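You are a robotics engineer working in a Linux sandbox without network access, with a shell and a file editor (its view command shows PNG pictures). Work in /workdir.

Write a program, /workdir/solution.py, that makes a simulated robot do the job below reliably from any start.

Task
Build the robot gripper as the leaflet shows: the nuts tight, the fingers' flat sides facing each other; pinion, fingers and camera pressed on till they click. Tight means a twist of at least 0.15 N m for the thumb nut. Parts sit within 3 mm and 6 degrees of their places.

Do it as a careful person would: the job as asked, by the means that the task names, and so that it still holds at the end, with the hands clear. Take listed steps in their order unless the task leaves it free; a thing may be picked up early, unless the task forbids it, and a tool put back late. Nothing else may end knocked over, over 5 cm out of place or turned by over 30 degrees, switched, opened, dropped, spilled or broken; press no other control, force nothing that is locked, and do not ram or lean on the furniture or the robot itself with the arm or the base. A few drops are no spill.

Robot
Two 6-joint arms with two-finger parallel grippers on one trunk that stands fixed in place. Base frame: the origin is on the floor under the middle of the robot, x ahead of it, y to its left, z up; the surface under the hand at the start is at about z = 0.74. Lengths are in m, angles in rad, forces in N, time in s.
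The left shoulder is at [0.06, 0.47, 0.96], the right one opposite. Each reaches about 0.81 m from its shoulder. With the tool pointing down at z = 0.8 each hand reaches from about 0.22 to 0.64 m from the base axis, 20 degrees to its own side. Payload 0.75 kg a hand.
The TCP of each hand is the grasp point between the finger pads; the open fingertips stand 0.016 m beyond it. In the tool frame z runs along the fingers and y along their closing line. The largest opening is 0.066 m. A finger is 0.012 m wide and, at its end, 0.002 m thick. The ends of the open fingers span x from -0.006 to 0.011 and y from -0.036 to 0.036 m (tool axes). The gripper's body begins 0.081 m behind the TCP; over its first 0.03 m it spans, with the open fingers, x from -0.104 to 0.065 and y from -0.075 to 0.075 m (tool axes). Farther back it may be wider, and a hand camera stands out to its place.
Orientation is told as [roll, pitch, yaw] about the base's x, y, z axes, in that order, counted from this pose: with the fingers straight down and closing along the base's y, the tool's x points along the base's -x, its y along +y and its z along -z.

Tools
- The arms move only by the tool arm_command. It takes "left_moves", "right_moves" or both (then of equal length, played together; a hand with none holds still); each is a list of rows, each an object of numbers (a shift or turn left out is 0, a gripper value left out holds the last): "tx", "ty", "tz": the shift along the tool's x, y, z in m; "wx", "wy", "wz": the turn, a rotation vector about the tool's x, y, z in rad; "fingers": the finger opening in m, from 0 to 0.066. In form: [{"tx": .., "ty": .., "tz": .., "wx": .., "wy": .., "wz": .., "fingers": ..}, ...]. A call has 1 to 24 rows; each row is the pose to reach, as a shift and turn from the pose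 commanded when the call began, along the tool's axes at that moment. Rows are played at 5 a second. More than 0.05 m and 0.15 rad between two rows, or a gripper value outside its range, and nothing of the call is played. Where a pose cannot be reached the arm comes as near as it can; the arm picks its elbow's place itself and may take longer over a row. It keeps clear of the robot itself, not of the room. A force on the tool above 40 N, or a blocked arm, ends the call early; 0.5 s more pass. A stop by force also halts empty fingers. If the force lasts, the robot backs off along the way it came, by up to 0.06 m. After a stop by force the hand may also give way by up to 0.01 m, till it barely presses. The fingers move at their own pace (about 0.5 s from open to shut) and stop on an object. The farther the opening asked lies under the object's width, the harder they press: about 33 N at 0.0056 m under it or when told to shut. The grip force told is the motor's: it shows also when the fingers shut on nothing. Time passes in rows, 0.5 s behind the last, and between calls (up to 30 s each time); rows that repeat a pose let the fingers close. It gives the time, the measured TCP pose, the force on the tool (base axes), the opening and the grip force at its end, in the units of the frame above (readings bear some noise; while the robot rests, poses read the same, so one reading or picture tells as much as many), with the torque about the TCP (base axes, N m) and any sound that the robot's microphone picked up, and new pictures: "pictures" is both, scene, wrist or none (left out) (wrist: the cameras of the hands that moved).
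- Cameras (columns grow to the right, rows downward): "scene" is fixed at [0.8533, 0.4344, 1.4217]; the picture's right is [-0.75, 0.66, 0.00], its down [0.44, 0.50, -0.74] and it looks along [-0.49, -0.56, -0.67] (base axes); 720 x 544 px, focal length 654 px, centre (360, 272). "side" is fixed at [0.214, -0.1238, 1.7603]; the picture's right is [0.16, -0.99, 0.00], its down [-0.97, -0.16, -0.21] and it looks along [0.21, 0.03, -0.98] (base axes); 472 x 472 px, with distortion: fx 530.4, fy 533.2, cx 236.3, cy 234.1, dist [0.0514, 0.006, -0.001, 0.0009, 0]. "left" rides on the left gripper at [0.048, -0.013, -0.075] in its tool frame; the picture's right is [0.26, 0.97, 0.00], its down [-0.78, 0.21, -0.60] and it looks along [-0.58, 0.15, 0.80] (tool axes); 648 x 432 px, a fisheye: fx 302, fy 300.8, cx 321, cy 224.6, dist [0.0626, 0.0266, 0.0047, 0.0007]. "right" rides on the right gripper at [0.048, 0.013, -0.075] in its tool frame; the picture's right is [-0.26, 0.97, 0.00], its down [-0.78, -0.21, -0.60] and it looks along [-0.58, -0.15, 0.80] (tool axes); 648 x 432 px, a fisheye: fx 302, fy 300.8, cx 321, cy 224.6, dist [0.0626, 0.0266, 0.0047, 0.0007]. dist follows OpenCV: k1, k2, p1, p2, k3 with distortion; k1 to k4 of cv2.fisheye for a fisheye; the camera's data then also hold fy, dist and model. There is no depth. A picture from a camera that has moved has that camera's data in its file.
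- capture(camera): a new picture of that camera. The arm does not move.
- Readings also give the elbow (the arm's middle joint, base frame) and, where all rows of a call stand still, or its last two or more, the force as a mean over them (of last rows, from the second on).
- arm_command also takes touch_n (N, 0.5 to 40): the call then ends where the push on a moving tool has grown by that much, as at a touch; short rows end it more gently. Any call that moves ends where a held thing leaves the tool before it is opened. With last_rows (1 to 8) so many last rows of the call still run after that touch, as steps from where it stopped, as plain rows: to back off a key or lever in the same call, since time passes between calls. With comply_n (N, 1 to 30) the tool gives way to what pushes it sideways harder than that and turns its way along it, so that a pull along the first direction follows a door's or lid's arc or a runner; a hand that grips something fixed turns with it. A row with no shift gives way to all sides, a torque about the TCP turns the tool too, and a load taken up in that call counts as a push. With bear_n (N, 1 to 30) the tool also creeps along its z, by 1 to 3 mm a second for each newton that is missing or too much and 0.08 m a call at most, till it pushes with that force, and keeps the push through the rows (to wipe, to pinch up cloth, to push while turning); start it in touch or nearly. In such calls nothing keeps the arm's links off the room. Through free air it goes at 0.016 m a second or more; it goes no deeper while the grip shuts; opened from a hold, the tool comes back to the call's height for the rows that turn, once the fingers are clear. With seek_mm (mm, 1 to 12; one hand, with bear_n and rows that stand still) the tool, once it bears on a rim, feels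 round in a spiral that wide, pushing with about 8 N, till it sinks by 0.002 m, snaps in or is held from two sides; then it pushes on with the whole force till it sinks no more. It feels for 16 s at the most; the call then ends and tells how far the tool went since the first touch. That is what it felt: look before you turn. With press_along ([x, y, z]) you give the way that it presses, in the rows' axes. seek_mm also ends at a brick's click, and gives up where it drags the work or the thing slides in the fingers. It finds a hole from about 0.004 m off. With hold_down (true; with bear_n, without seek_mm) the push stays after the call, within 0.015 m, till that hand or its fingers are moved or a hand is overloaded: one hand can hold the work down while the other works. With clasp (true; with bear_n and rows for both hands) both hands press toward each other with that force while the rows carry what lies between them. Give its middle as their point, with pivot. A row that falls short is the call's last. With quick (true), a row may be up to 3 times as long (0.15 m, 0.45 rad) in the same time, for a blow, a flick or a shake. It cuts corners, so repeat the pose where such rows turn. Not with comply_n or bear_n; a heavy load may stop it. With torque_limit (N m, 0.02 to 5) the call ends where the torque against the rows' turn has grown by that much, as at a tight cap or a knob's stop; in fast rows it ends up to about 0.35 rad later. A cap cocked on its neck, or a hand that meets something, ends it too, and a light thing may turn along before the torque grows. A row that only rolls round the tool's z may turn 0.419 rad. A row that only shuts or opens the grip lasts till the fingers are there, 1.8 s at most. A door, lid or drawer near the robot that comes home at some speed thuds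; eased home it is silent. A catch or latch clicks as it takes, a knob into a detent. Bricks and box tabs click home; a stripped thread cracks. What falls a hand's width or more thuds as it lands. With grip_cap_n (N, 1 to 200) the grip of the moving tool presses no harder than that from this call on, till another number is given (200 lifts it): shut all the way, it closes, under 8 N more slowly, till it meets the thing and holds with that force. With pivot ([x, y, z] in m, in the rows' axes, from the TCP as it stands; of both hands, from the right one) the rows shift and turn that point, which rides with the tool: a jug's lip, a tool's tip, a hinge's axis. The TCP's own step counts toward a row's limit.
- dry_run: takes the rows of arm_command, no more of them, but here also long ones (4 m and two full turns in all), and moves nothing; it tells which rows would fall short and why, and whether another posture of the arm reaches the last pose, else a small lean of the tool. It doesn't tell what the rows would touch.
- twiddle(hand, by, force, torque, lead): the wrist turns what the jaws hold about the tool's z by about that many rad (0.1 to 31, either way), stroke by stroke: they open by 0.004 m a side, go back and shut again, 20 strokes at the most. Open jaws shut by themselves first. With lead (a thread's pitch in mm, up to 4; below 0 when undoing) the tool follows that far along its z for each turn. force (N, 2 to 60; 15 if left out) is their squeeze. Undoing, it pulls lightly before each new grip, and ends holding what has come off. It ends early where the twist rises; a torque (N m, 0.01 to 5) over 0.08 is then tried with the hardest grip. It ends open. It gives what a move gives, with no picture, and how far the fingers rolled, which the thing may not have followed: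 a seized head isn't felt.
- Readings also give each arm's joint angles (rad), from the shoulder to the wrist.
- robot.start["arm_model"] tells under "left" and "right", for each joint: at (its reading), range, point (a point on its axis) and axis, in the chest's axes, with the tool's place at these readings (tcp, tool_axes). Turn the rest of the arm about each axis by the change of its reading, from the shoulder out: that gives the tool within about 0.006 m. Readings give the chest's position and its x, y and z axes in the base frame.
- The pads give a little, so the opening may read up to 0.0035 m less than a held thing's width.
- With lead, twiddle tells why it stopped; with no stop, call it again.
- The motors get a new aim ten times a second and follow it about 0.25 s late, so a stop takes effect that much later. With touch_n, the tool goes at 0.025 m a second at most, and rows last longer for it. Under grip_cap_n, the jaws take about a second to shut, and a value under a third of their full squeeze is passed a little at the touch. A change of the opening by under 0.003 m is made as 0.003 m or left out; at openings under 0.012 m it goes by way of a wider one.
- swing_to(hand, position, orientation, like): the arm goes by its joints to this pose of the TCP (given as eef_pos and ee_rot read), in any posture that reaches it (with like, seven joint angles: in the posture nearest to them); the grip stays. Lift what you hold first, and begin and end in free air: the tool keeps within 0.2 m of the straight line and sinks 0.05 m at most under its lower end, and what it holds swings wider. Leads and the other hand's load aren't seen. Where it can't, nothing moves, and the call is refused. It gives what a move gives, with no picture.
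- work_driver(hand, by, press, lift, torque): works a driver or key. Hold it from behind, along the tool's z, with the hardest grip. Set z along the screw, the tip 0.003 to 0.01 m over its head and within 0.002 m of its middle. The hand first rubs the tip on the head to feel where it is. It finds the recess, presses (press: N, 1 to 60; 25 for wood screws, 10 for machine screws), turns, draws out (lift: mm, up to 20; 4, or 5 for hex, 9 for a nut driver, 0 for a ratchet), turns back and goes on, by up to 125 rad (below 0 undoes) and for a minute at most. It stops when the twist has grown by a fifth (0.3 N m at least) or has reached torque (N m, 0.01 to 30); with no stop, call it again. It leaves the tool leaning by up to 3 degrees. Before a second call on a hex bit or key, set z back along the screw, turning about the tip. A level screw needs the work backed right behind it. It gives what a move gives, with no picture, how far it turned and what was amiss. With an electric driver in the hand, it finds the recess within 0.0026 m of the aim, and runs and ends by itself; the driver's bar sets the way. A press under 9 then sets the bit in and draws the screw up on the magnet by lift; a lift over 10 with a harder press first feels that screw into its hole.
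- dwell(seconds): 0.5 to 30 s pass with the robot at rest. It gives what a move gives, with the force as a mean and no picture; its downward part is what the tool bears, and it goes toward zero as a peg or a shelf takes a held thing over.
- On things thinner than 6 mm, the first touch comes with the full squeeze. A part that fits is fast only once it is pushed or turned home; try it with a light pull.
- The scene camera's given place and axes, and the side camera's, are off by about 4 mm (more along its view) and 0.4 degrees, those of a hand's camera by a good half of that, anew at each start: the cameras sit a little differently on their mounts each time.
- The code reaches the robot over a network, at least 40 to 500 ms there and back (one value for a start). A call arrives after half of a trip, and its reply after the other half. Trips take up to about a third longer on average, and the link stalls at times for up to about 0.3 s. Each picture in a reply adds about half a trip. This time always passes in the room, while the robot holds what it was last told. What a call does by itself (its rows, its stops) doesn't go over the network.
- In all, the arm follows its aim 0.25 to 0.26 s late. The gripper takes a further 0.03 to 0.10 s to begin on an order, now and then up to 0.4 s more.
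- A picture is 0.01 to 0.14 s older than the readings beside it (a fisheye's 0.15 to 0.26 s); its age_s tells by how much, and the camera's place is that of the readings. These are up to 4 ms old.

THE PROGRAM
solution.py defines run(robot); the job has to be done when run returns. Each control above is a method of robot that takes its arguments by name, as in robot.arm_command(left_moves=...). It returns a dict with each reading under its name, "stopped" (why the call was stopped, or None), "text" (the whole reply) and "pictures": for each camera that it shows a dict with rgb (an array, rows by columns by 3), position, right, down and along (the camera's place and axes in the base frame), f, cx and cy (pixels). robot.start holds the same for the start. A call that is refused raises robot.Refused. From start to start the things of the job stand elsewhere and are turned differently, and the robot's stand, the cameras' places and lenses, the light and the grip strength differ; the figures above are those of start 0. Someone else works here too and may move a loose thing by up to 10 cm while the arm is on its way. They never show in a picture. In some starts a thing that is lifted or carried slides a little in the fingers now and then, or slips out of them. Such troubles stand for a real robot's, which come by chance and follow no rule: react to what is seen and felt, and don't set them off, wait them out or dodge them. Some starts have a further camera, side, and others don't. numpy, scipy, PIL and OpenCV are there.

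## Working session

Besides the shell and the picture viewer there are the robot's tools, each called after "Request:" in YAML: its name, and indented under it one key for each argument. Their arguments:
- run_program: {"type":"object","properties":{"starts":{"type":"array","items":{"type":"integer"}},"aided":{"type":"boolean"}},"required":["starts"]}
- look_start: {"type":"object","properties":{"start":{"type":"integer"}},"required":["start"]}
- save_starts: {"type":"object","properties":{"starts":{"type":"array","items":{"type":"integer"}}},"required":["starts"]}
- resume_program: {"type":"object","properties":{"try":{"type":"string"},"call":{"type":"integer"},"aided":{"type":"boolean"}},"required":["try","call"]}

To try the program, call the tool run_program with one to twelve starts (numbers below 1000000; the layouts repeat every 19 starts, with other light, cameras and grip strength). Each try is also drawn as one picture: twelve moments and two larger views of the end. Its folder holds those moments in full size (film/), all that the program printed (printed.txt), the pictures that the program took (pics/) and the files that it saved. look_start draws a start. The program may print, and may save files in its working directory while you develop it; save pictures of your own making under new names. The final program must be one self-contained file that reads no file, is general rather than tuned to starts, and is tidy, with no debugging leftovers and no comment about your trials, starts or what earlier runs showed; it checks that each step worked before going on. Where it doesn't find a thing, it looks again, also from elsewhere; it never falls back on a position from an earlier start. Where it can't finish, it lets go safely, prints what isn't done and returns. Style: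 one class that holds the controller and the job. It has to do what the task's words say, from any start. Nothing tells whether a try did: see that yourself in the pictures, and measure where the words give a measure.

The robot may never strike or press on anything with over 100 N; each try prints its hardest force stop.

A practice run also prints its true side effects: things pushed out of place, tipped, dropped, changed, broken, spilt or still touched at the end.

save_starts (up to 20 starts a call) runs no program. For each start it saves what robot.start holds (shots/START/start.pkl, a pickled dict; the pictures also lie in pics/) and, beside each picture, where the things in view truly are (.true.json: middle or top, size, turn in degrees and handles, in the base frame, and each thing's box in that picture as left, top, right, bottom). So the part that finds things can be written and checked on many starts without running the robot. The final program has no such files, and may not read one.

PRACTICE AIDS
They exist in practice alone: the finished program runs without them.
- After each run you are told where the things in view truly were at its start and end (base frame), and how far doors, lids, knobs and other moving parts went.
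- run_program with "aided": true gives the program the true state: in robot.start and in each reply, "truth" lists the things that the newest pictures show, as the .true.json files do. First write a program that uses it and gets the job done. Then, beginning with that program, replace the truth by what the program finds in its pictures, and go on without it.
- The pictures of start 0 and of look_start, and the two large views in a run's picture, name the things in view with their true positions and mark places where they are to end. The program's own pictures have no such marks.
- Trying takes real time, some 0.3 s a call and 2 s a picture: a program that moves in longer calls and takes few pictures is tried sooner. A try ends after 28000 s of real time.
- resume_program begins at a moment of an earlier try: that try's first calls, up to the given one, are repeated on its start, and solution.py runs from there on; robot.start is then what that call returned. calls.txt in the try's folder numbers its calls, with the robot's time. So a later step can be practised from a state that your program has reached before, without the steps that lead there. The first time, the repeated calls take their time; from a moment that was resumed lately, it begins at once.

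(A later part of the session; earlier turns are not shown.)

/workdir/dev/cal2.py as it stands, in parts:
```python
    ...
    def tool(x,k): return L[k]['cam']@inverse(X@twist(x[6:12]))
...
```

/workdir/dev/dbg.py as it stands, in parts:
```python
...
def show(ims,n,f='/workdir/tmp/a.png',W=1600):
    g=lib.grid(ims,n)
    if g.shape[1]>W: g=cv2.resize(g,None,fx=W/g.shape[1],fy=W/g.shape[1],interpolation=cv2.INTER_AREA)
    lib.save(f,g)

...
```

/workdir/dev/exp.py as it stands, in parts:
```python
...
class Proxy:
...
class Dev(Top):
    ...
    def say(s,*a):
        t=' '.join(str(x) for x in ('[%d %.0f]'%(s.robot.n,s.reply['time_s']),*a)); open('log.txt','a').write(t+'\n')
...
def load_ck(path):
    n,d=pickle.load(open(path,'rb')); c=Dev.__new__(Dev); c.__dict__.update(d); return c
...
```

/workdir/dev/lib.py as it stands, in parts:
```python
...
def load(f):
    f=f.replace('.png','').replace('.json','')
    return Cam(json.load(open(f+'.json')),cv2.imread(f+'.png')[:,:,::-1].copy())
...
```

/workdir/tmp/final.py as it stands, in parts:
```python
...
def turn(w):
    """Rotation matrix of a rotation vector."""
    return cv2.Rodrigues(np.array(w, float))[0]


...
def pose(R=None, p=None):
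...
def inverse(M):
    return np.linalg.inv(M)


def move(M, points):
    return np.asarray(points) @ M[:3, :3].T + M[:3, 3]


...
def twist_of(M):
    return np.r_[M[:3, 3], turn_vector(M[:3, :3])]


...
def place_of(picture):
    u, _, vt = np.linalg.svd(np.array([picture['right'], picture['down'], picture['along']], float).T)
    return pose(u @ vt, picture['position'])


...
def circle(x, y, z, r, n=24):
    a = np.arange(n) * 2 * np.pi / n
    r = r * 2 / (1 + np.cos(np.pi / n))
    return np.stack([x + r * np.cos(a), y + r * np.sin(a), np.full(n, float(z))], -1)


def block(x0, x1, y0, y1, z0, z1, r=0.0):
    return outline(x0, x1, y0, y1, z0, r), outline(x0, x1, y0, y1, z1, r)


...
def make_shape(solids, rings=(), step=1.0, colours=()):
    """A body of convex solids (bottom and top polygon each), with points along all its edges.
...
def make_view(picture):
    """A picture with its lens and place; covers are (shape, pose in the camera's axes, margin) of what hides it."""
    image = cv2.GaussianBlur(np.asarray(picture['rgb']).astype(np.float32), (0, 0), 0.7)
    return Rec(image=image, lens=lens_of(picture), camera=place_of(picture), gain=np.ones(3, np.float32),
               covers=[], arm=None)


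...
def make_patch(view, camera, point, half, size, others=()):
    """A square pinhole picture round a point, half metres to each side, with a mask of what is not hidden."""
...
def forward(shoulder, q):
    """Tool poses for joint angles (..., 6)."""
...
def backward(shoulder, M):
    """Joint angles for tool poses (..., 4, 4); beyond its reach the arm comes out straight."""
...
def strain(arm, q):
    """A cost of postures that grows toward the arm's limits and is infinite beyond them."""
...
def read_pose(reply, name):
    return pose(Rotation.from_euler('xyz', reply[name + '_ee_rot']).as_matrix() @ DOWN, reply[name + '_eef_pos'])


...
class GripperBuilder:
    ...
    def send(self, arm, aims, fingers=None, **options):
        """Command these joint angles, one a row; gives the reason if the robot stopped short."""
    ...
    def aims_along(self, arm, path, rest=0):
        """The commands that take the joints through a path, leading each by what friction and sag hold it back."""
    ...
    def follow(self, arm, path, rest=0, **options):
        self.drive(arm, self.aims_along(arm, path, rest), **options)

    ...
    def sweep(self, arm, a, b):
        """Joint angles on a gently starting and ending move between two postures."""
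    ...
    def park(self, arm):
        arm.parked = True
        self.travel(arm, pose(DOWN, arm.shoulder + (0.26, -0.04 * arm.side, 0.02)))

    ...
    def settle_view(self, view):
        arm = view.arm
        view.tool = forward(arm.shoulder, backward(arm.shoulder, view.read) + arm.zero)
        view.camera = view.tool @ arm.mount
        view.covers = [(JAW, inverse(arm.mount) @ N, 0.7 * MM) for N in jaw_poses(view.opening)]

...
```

View /workdir/shots/11/pics/000_scene.png

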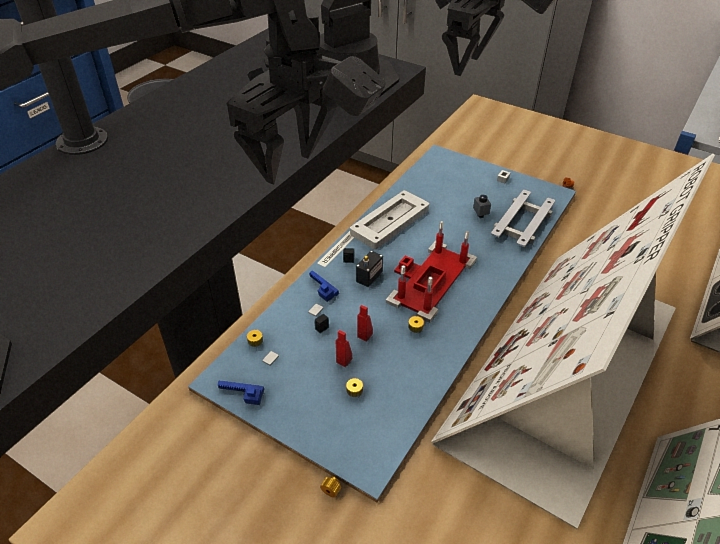

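View /workdir/start0/pics/000_side.png

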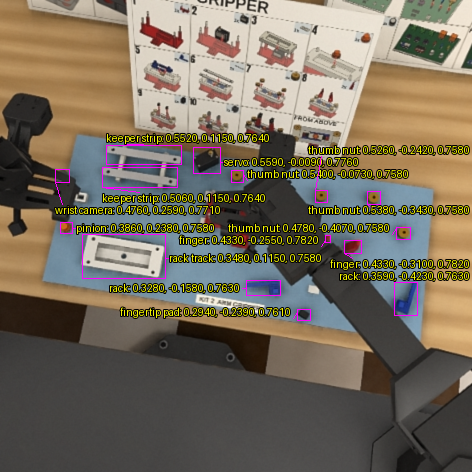

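```bash
cd /workdir; cp solution.py tmp/stub.py; cat > solution.py <<'E'
import sys; sys.path.insert(0,'/workdir/dev')
from exp import *
def run(robot):
    c=Dev(Proxy(robot)); out=[]
    R,L=c.arms
    for a in c.arms: c.park(a)
    # force at far reach, in free air
    arm=R; arm.parked=False
    for lift,bend in ((-0.3,1.0),(-0.45,1.6)):
      for e in (0.7,0.6,0.5,0.45,0.4,0.35,0.3,0.2):
        q0=np.array([0.3,lift-e/2+0.1-0.15,e,0,bend,0])
        try: c.follow(arm,c.sweep(arm,arm.q,q0))
        except Trouble as t: c.say('stop going',e,t)
        row=[]
        for a,b in ((1,1),(-1,-1),(1,-1),(-1,1),(-1,0),(1,0)):
            q=arm.q
            st=c.send(arm,c.aims_along(arm,[q+np.array([0,a*0.008,b*0.008,0,0,0])*k for k in range(1,5)]))
            row.append(((a,b),arm.force.round().tolist(),'STOP' if st else ''))
        c.say('e',e,'z %.3f'%arm.tool[2,3],row)
    c.park(R)
    arm=L; rng=np.random.default_rng(1); back=inverse(arm.aim); n=0
    while n<260:
        p=np.array([rng.uniform(0.24,0.5),rng.uniform(-0.15,0.5),rng.uniform(0.76,0.9)]); t=rng.uniform(0.3,1.05); d=rng.uniform(0,6.283)
        q=backward(arm.shoulder,pose(turn(np.array([np.cos(d),np.sin(d),0])*t)@DOWN,p)); q[5]=0
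        if not np.isfinite(strain(arm,q)): continue
        n+=1; qs=np.tile(q,(20,1)); qs[:,5]=np.linspace(-2.85,2.85,20)
        qs=np.vstack([[arm.q+(qs[0]-arm.q)*s for s in (0.25,0.5,0.75)],qs])
        rows=[dict(zip(('tx','ty','tz','wx','wy','wz'),map(float,twist_of(back@M)))) for M in forward(arm.shoulder,qs)]
        try: r=robot.dry_run(left_moves=rows); txt=r['text']
        except robot.Refused as e: txt='REF %s'%e
        out.append((qs,txt))
    pickle.dump(out,open('dry.pkl','wb'))
E
```

```text
(no output)
```

Request:
run_program:
  starts: [11]

```text
start 11: the program ran to its end; ended at 197 s after 377 calls; force stops 0; side effects: none; picture: runs/036_start11/film.png
truly, at the start (base frame, m): servo middle [0.373, 0.054, 0.776], turned 89.0 degrees; rack track middle [0.331, 0.192, 0.758], turned -100.0 degrees; rack middle [0.321, -0.012, 0.763], turned 166.0 degrees; keeper strip middle [0.506, 0.315, 0.764], turned -90.0 degrees; fingertip pad middle [0.324, 0.069, 0.761], turned 119.0 degrees; rack middle [0.347, -0.235, 0.763], turned -156.0 degrees; keeper strip middle [0.552, 0.315, 0.764], turned -90.0 degrees; fingertip pad middle [0.372, -0.077, 0.761], turned 166.0 degrees; pinion middle [0.558, 0.479, 0.748], turned -78.0 degrees; finger middle [0.433, -0.055, 0.782], turned -90.0 degrees; finger middle [0.433, -0.11, 0.782], turned -90.0 degrees; thumb nut middle [0.489, -0.004, 0.758], turned -155.0 degrees; thumb nut middle [0.523, -0.275, 0.75], turned 3.0 degrees; thumb nut middle [0.307, -0.151, 0.758], turned -161.0 degrees; thumb nut middle [0.474, -0.147, 0.758], turned -164.0 degrees; wrist camera middle [0.458, 0.293, 0.771], turned -42.0 degrees
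truly, at the end (base frame, m): servo middle [0.373, 0.054, 0.776], turned 89.0 degrees; rack track middle [0.331, 0.192, 0.758], turned -100.0 degrees; rack middle [0.321, -0.012, 0.763], turned 166.0 degrees; keeper strip middle [0.506, 0.315, 0.764], turned -90.0 degrees; fingertip pad middle [0.324, 0.069, 0.761], turned 119.0 degrees; rack middle [0.347, -0.235, 0.763], turned -156.0 degrees; keeper strip middle [0.552, 0.315, 0.764], turned -90.0 degrees; fingertip pad middle [0.372, -0.077, 0.761], turned 166.0 degrees; pinion middle [0.558, 0.479, 0.748], turned -78.0 degrees; finger middle [0.433, -0.055, 0.782], turned -90.0 degrees; finger middle [0.433, -0.11, 0.782], turned -90.0 degrees; thumb nut middle [0.489, -0.004, 0.758], turned -155.0 degrees; thumb nut middle [0.523, -0.275, 0.75], turned 3.0 degrees; thumb nut middle [0.307, -0.151, 0.758], turned -161.0 degrees; thumb nut middle [0.474, -0.147, 0.758], turned -164.0 degrees; wrist camera middle [0.458, 0.293, 0.771], turned -42.0 degrees
```

```bash
cd /workdir; cat runs/036_start11/log.txt | cut -c1-330; python - <<'E'
import pickle,re,numpy as np
o=pickle.load(open('runs/036_start11/dry.pkl','rb'))
seen=0
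for qs,t in o:
    if 'body' in t and seen<3: print(qs[5].round(2),t[:900]); seen+=1
print(o[0][1][:300]); print(sum('body' in t for _,t in o),len(o))
E
```

```text
[1 1] anchor right True [ 0 -1  1  0  0  1]
[3 5] anchor left True [ 0 -1  1 -1 -3  1]
[11 18] e 0.7 z 0.989 [((1, 1), [-3.0, -2.0, 1.0], ''), ((-1, -1), [3.0, -0.0, -4.0], ''), ((1, -1), [-12.0, -4.0, -2.0], ''), ((-1, 1), [16.0, 5.0, 2.0], ''), ((-1, 0), [15.0, 5.0, 2.0], ''), ((1, 0), [-6.0, -2.0, -0.0], '')]
[18 28] e 0.6 z 0.997 [((1, 1), [-7.0, -1.0, 1.0], ''), ((-1, -1), [12.0, 3.0, 0.0], ''), ((1, -1), [-15.0, -5.0, -2.0], ''), ((-1, 1), [17.0, 6.0, 2.0], ''), ((-1, 0), [11.0, 3.0, -0.0], ''), ((1, 0), [2.0, 1.0, 3.0], '')]
[25 38] e 0.5 z 1.000 [((1, 1), [-4.0, -2.0, 0.0], ''), ((-1, -1), [2.0, -0.0, -3.0], ''), ((1, -1), [-14.0, -4.0, -3.0], ''), ((-1, 1), [19.0, 5.0, 2.0], ''), ((-1, 0), [11.0, 5.0, -1.0], ''), ((1, 0), [-7.0, -2.0, 0.0], '')]
[32 48] e 0.45 z 1.007 [((1, 1), [2.0, -1.0, 3.0], ''), ((-1, -1), [3.0, 1.0, -5.0], ''), ((1, -1), [-15.0, -4.0, -2.0], ''), ((-1, 1), [20.0, 6.0, 3.0], ''), ((-1, 0), [17.0, 5.0, 4.0], ''), ((1, 0), [-15.0, -5.0, -4.0], '')]
[39 57] e 0.4 z 1.003 [((1, 1), [0.0, 0.0, 3.0], ''), ((-1, -1), [2.0, 1.0, -4.0], ''), ((1, -1), [-17.0, -5.0, -3.0], ''), ((-1, 1), [20.0, 6.0, 2.0], ''), ((-1, 0), [13.0, 2.0, 0.0], ''), ((1, 0), [-13.0, -4.0, -3.0], '')]
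[46 67] e 0.35 z 1.009 [((1, 1), [-8.0, -3.0, -1.0], ''), ((-1, -1), [1.0, 0.0, -3.0], ''), ((1, -1), [-15.0, -4.0, -4.0], ''), ((-1, 1), [16.0, 5.0, 1.0], ''), ((-1, 0), [5.0, 1.0, -2.0], ''), ((1, 0), [2.0, 1.0, 3.0], '')]
[53 77] e 0.3 z 1.024 [((1, 1), [-6.0, -1.0, 1.0], ''), ((-1, -1), [-2.0, 0.0, -3.0], ''), ((1, -1), [-15.0, -4.0, -3.0], ''), ((-1, 1), [20.0, 7.0, 3.0], ''), ((-1, 0), [20.0, 6.0, 3.0], ''), ((1, 0), [4.0, 1.0, 3.0], '')]
[60 87] e 0.2 z 1.009 [((1, 1), [-12.0, -3.0, -1.0], ''), ((-1, -1), [10.0, 3.0, -2.0], ''), ((1, -1), [-9.0, -3.0, -1.0], ''), ((-1, 1), [4.0, 1.0, -3.0], ''), ((-1, 0), [13.0, 4.0, 0.0], ''), ((1, 0), [5.0, 1.0, 2.0], '')]
[67 98] e 0.7 z 1.038 [((1, 1), [1.0, 0.0, 3.0], ''), ((-1, -1), [5.0, 2.0, 0.0], ''), ((1, -1), [-11.0, -4.0, -4.0], ''), ((-1, 1), [15.0, 4.0, 5.0], ''), ((-1, 0), [2.0, 0.0, -4.0], ''), ((1, 0), [-10.0, -3.0, -4.0], '')]
[74 108] e 0.6 z 1.039 [((1, 1), [-3.0, -3.0, -0.0], ''), ((-1, -1), [4.0, 2.0, -2.0], ''), ((1, -1), [-14.0, -5.0, -5.0], ''), ((-1, 1), [16.0, 5.0, 5.0], ''), ((-1, 0), [14.0, 5.0, 5.0], ''), ((1, 0), [2.0, -1.0, 2.0], '')]
[81 117] e 0.5 z 1.044 [((1, 1), [-4.0, -1.0, -0.0], ''), ((-1, -1), [3.0, 1.0, -3.0], ''), ((1, -1), [-14.0, -5.0, -6.0], ''), ((-1, 1), [17.0, 4.0, 4.0], ''), ((-1, 0), [17.0, 5.0, 7.0], ''), ((1, 0), [-14.0, -4.0, -6.0], '')]
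[88 127] e 0.45 z 1.045 [((1, 1), [-6.0, -3.0, -1.0], ''), ((-1, -1), [16.0, 4.0, 5.0], ''), ((1, -1), [-14.0, -5.0, -6.0], ''), ((-1, 1), [17.0, 5.0, 4.0], ''), ((-1, 0), [2.0, 1.0, -3.0], ''), ((1, 0), [-12.0, -4.0, -5.0], '')]
[95 136] e 0.4 z 1.049 [((1, 1), [-8.0, -2.0, -1.0], ''), ((-1, -1), [18.0, 5.0, 7.0], ''), ((1, -1), [-14.0, -4.0, -7.0], ''), ((-1, 1), [18.0, 6.0, 5.0], ''), ((-1, 0), [2.0, 0.0, -4.0], ''), ((1, 0), [-7.0, -2.0, -3.0], '')]
[102 146] e 0.35 z 1.047 [((1, 1), [4.0, 1.0, 4.0], ''), ((-1, -1), [2.0, 0.0, -4.0], ''), ((1, -1), [-15.0, -4.0, -5.0], ''), ((-1, 1), [18.0, 6.0, 5.0], ''), ((-1, 0), [17.0, 6.0, 7.0], ''), ((1, 0), [-7.0, -2.0, -1.0], '')]
[109 156] e 0.3 z 1.048 [((1, 1), [3.0, 0.0, 3.0], ''), ((-1, -1), [13.0, 4.0, 3.0], ''), ((1, -1), [-12.0, -4.0, -4.0], ''), ((-1, 1), [19.0, 6.0, 5.0], ''), ((-1, 0), [9.0, 2.0, -0.0], ''), ((1, 0), [5.0, 1.0, 4.0], '')]
[116 166] e 0.2 z 1.059 [((1, 1), [-8.0, -2.0, -2.0], ''), ((-1, -1), [14.0, 5.0, 2.0], ''), ((1, -1), [-13.0, -4.0, -4.0], ''), ((-1, 1), [18.0, 6.0, 6.0], ''), ((-1, 0), [18.0, 5.0, 6.0], ''), ((1, 0), [-1.0, -2.0, 2.0], '')]
[-1.38 -0.42  0.98  1.1   0.84 -2.25] left hand would fall short: row 14, 15, 16, 17, 18, 19, 20, 21, 22, 23 (row 14: the arm would meet the robot's body; short by 0.0 m and 0.192 rad; another posture of the arm reaches the last pose)
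[ 0.74 -1.16  2.35 -0.81  1.12 -2.25] left hand would fall short: row 4, 5, 6, 7, 8, 10, 11, 12, 13, 14, 15, 16, 17, 18, 19, 20, 21, 22, 23 (row 4: the arm would meet the robot's body; short by 0.005 m and 0.942 rad; another posture of the arm reaches the last pose)
[-1.17 -0.6   1.36  0.57  1.69 -2.25] left hand would fall short: row 18, 19, 20, 21, 22, 23 (row 18: the arm would meet the robot's body; short by 0.001 m and 0.367 rad; another posture of the arm reaches the last pose)
every row is in reach
20 260
```

```bash
cd /workdir; ls runs/035_start11/film; ls runs/035_start11/pics | tail -8; python - <<'E'
import cv2,glob,numpy as np
f=sorted(glob.glob('runs/035_start11/film/*'))[-3:]+sorted(glob.glob('runs/035_start11/pics/*.png'))[-1:]
print(f)
ims=[cv2.resize(cv2.imread(x),(720,544)) for x in f]
cv2.imwrite('tmp/a.png',np.vstack([np.hstack(ims[:2]),np.hstack(ims[2:])]))
E
```

```text
00_0s.png
01_42s.png
02_100s.png
03_161s.png
04_283s.png
05_411s.png
06_633s.png
07_871s.png
08_1083s.png
09_1269s.png
10_1565s.png
11_1806s.png
686_left.json
686_left.png
687_left.json
687_left.png
689_left.json
689_left.png
694_left.json
694_left.png
['runs/035_start11/film/09_1269s.png', 'runs/035_start11/film/10_1565s.png', 'runs/035_start11/film/11_1806s.png', 'runs/035_start11/pics/694_left.png']
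```

View /workdir/tmp/a.png

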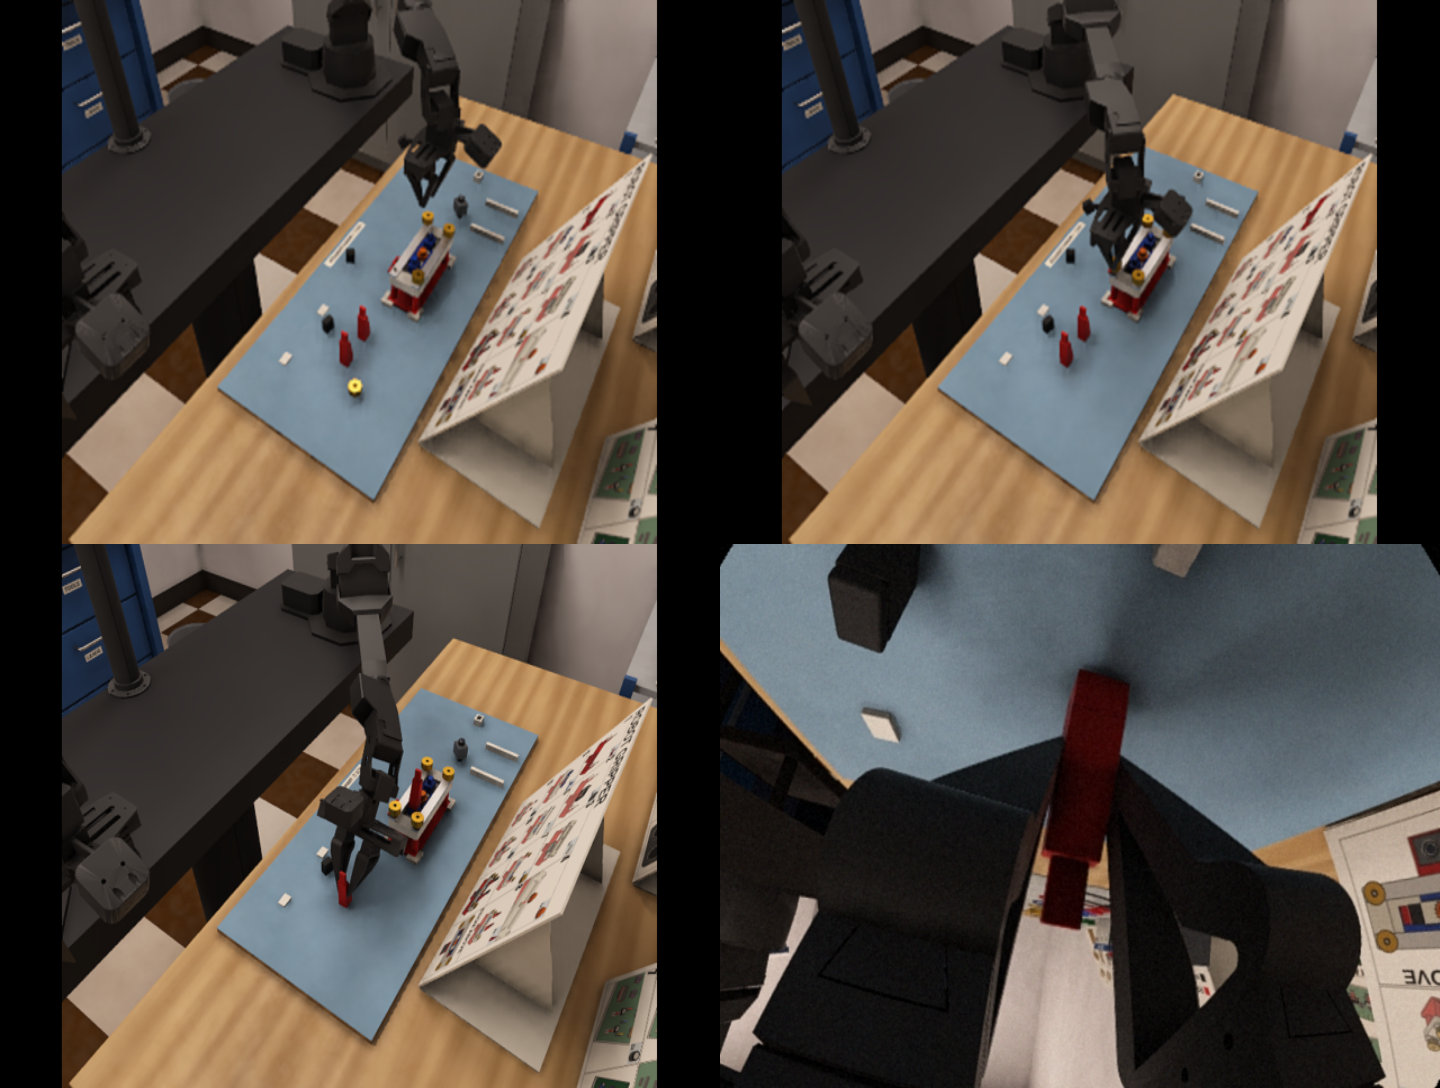

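```bash
cd /workdir; python - <<'E'
import cv2,glob,numpy as np
f=[sorted(glob.glob('runs/035_start%d/film/*'%n))[-1] for n in (1,2)]+sorted(glob.glob('runs/035_start11/pics/*.png'))[-2:]
print(f)
ims=[cv2.resize(cv2.imread(x),(720,544)) for x in f]
cv2.imwrite('tmp/a.png',np.vstack([np.hstack(ims[:2]),np.hstack(ims[2:])]))
E
grep -h "MOVE finger" runs/035*/log.txt | cut -c1-130; sed -n '630,637p' runs/035_start11/calls.txt; cat runs/035_start11/pics/694_left.json | head -40
```

```text
['runs/035_start1/film/11_2417s.png', 'runs/035_start2/film/11_2007s.png', 'runs/035_start11/pics/689_left.png', 'runs/035_start11/pics/694_left.png']
[637 1880] MOVE finger right final [15, 15] elbow [np.float64(1.05), np.float64(0.76)] w 16 [ 0. -3. 25.]
[654 1925] MOVE finger right final [30, 30] elbow [np.float64(1.69), np.float64(0.74)] w 16 [ 0. -3. 25.]
[641 1946] MOVE finger right down [0, 0] elbow [np.float64(0.8), np.float64(1.44)] w 16 [ 0. -3. 25.]
[650 1974] MOVE finger right final [37, 38] elbow [np.float64(1.02), np.float64(0.57)] w 16 [ 0. -3. 25.]
[668 2029] MOVE finger right down [52, 39] elbow [np.float64(1.43), np.float64(0.44)] w 16 [ 0. -3. 25.]
[681 2078] MOVE finger left down [7, 73] elbow [np.float64(1.38), np.float64(0.88)] w 16 [ 0. -3. 44.]
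[691 2111] MOVE finger left final [15, 15] elbow [np.float64(1.45), np.float64(0.67)] w 16 [ 0. -3. 25.]
[598 1709] MOVE finger right down [0, 0] elbow [np.float64(0.83), np.float64(0.91)] w 16 [ 0. -3. 25.]
[610 1741] MOVE finger left final [7, 8] elbow [np.float64(0.76), np.float64(0.81)] w 16 [ 0. -3. 25.]
[627 1784] MOVE finger left final [38, 38] elbow [np.float64(0.39), np.float64(1.41)] w 16 [ 0. -3. 25.]
[588 1748] MOVE finger right final [15, 15] elbow [np.float64(1.09), np.float64(0.76)] w 16 [ 0. -3. 25.]
[605 1791] MOVE finger right final [23, 23] elbow [np.float64(1.68), np.float64(0.59)] w 16 [ 0. -3. 25.]
[497 1536] MOVE finger right final [0, 0] elbow [np.float64(1.56), np.float64(0.95)] w 16 [ 0. -3. 25.]
[516 1586] MOVE finger right final [8, 8] elbow [np.float64(1.73), np.float64(0.82)] w 16 [ 0. -3. 25.]
[593 1880] MOVE finger right final [0, 0] elbow [np.float64(1.43), np.float64(0.74)] w 16 [ 0. -3. 25.]
[622 1960] MOVE finger right final [15, 15] elbow [np.float64(1.69), np.float64(0.73)] w 16 [ 0. -3. 25.]
[533 1452] MOVE finger right down [0, 0] elbow [np.float64(0.8), np.float64(0.77)] w 16 [ 0. -3. 25.]
[547 1486] MOVE finger left final [7, 8] elbow [np.float64(0.81), np.float64(0.78)] w 16 [ 0. -3. 25.]
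[564 1529] MOVE finger right down [0, 0] elbow [np.float64(1.08), np.float64(0.82)] w 16 [ 0. -3. 25.]
[578 1561] MOVE finger left final [0, 0] elbow [np.float64(0.92), np.float64(0.91)] w 16 [ 0. -3. 25.]
[526 1625] MOVE finger right final [0, 0] elbow [np.float64(1.61), np.float64(1.02)] w 16 [ 0. -3. 25.]
[542 1668] MOVE finger right final [0, 0] elbow [np.float64(1.73), np.float64(0.75)] w 16 [ 0. -3. 25.]
630 1797.4 s arm_command
631 1799.1 s arm_command
632 1800.7 s arm_command
633 1801.7 s arm_command
634 1803.3 s arm_command
635 1804.2 s swing_to
636 1805.5 s arm_command
637 1806.3 s swing_to
{"position": [0.4181, -0.0226, 0.8147], "right": [0.9756, 0.1832, -0.1211], "down": [0.1702, -0.2824, 0.9441], "along": [0.1387, -0.9417, -0.3066], "f": 302.0, "cx": 321.0, "cy": 224.6, "fy": 300.8, "dist": [0.0626, 0.0266, 0.0047, 0.0007], "model": "fisheye", "age_s": 0.254}
```

View /workdir/tmp/a.png

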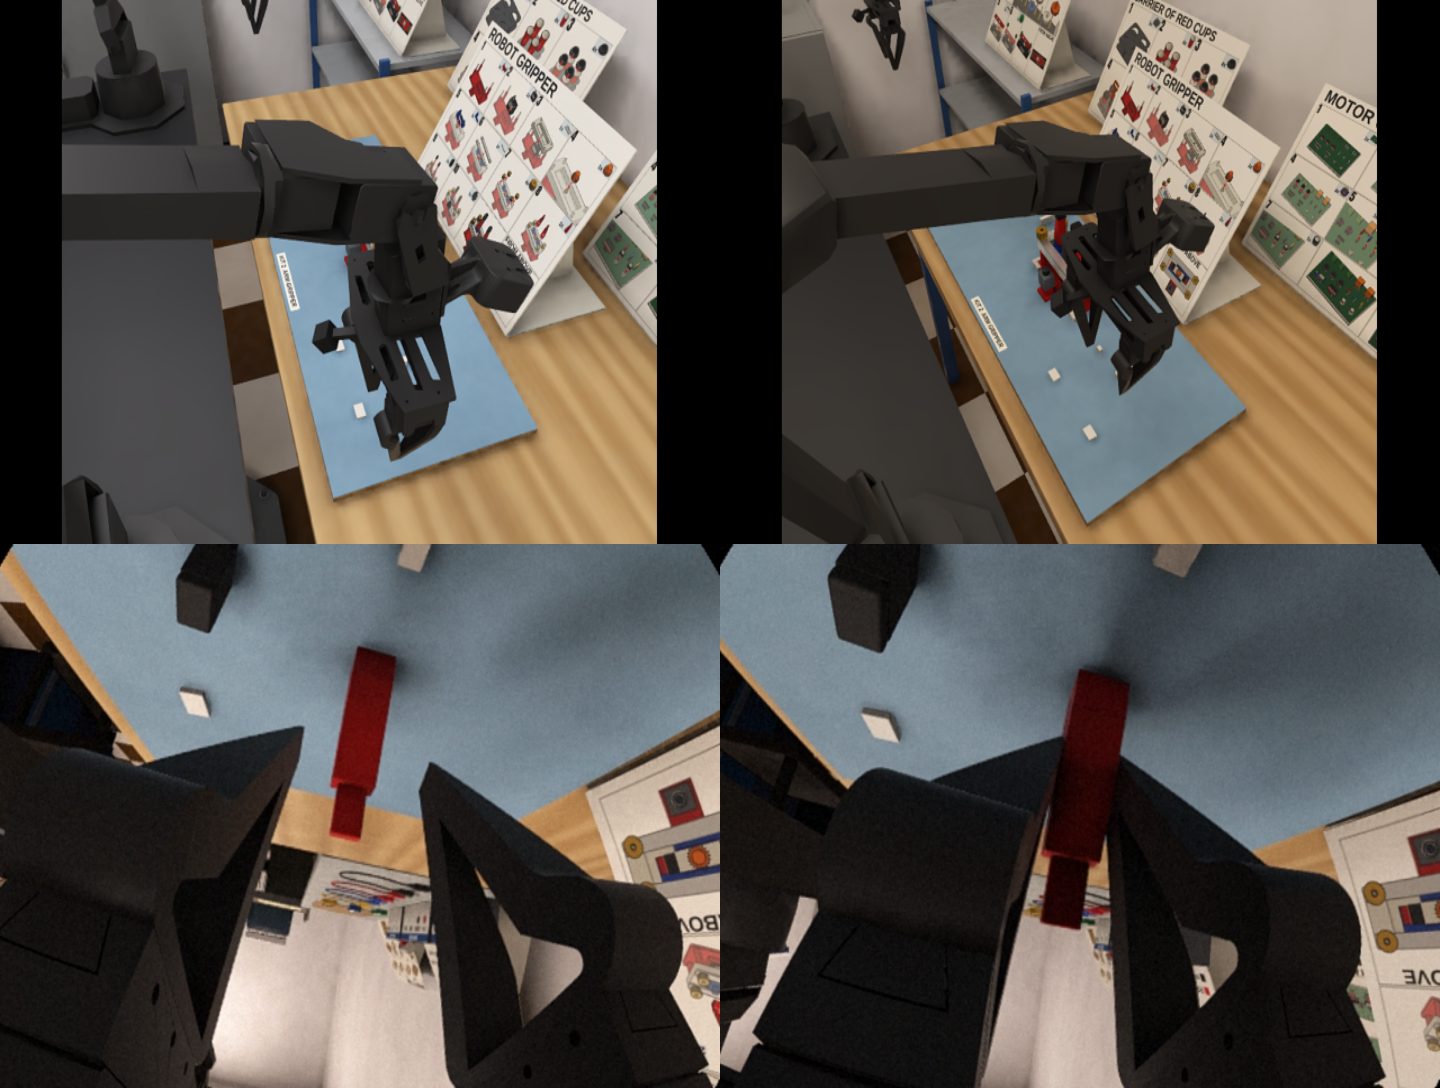

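```bash
cd /workdir; cat > dev/t_fix.py <<'E'
import sys; sys.path.insert(0,'/workdir/dev')
from exp import *
import json,glob
def views_of(run):
    c=load_ck('/workdir/runs/%s/ck_ready.pkl'%run); out=[]
    for f in sorted(glob.glob('/workdir/runs/%s/pics/*.json'%run)):
        n=f.split('/')[-1][:-5].split('_')
        if n[1] not in('left','right'): continue
        d=json.load(open(f)); out.append((int(n[0]),n[1],f,d))
    return c,out
def load_view(c,name,f,d,mount0):
    arm=[a for a in c.arms if a.name==name][0]
    d=dict(d); d['rgb']=cv2.imread(f[:-5]+'.png')[...,::-1].copy(); v=make_view(d); v.rgb=d['rgb']
    v.arm=arm; v.read=place_of(d)@inverse(mount0[name]); v.opening=0.066; c.settle_view(v); return v
def mounts(run):
    n=int(run.split('start')[1]); s=pickle.load(open('/workdir/shots/%d/start.pkl'%(n%19),'rb'))
    return {k:inverse(read_pose(s,k))@place_of(s['pictures'][k]) for k in('left','right')}
E
python - <<'E'
import sys; sys.path.insert(0,'/workdir/dev')
from t_fix import *
for run in ('035_start10','035_start4'):
    c,V=views_of(run); m=mounts(run); ims=[]
    cand=[]
    for n,name,f,d in V:
        cam=place_of(d); 
        for y in (-155,-210):
            p=move(c.base,(-0.03,y*1e-3,0.004)); q=move(inverse(cam),p)
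            if q[2]>0.8*np.linalg.norm(q) and (run=='035_start10' or n>640): cand.append((np.linalg.norm(q),n,name,f,d,y))
    cand.sort(key=lambda t:t[0]); print(run,[(round(t[0],3),t[1]) for t in cand[:12]])
    for _,n,name,f,d,y in cand[:12]:
        v=load_view(c,name,f,d,m); p=move(c.base,(-0.03,y*1e-3,0.004))
        P=make_patch(v,v.camera,p,0.025,250); im=np.clip(P.rgb,0,255).astype('u1').copy()
        sh=make_shape([block(-34,-26,y-4,y+4,0,8)])
        pts=move(inverse(P.camera)@c.base,sh.corners); px=pts[:,:2]/pts[:,2:]*P.focal+124.5
        for q in px: cv2.circle(im,tuple(int(t) for t in q),2,(0,255,0),-1)
        ims.append(im)
    show(ims,6,'/workdir/tmp/%s.png'%run[-2:])
a=[cv2.imread('/workdir/tmp/%s.png'%k) for k in('10','t4')]; cv2.imwrite('/workdir/tmp/a.png',np.vstack([x for x in a if x.shape[1]==a[0].shape[1]]))
E
```

```text
035_start10 [(np.float64(0.119), 734), (np.float64(0.138), 731), (np.float64(0.146), 705), (np.float64(0.148), 702), (np.float64(0.148), 366), (np.float64(0.157), 361), (np.float64(0.161), 712), (np.float64(0.164), 358), (np.float64(0.166), 734), (np.float64(0.171), 705), (np.float64(0.173), 702), (np.float64(0.174), 716)]
035_start4 [(np.float64(0.207), 674), (np.float64(0.207), 681), (np.float64(0.212), 682), (np.float64(0.221), 672), (np.float64(0.222), 692), (np.float64(0.223), 641), (np.float64(0.224), 689), (np.float64(0.235), 672), (np.float64(0.236), 674), (np.float64(0.236), 681), (np.float64(0.244), 682), (np.float64(0.25), 692)]
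```

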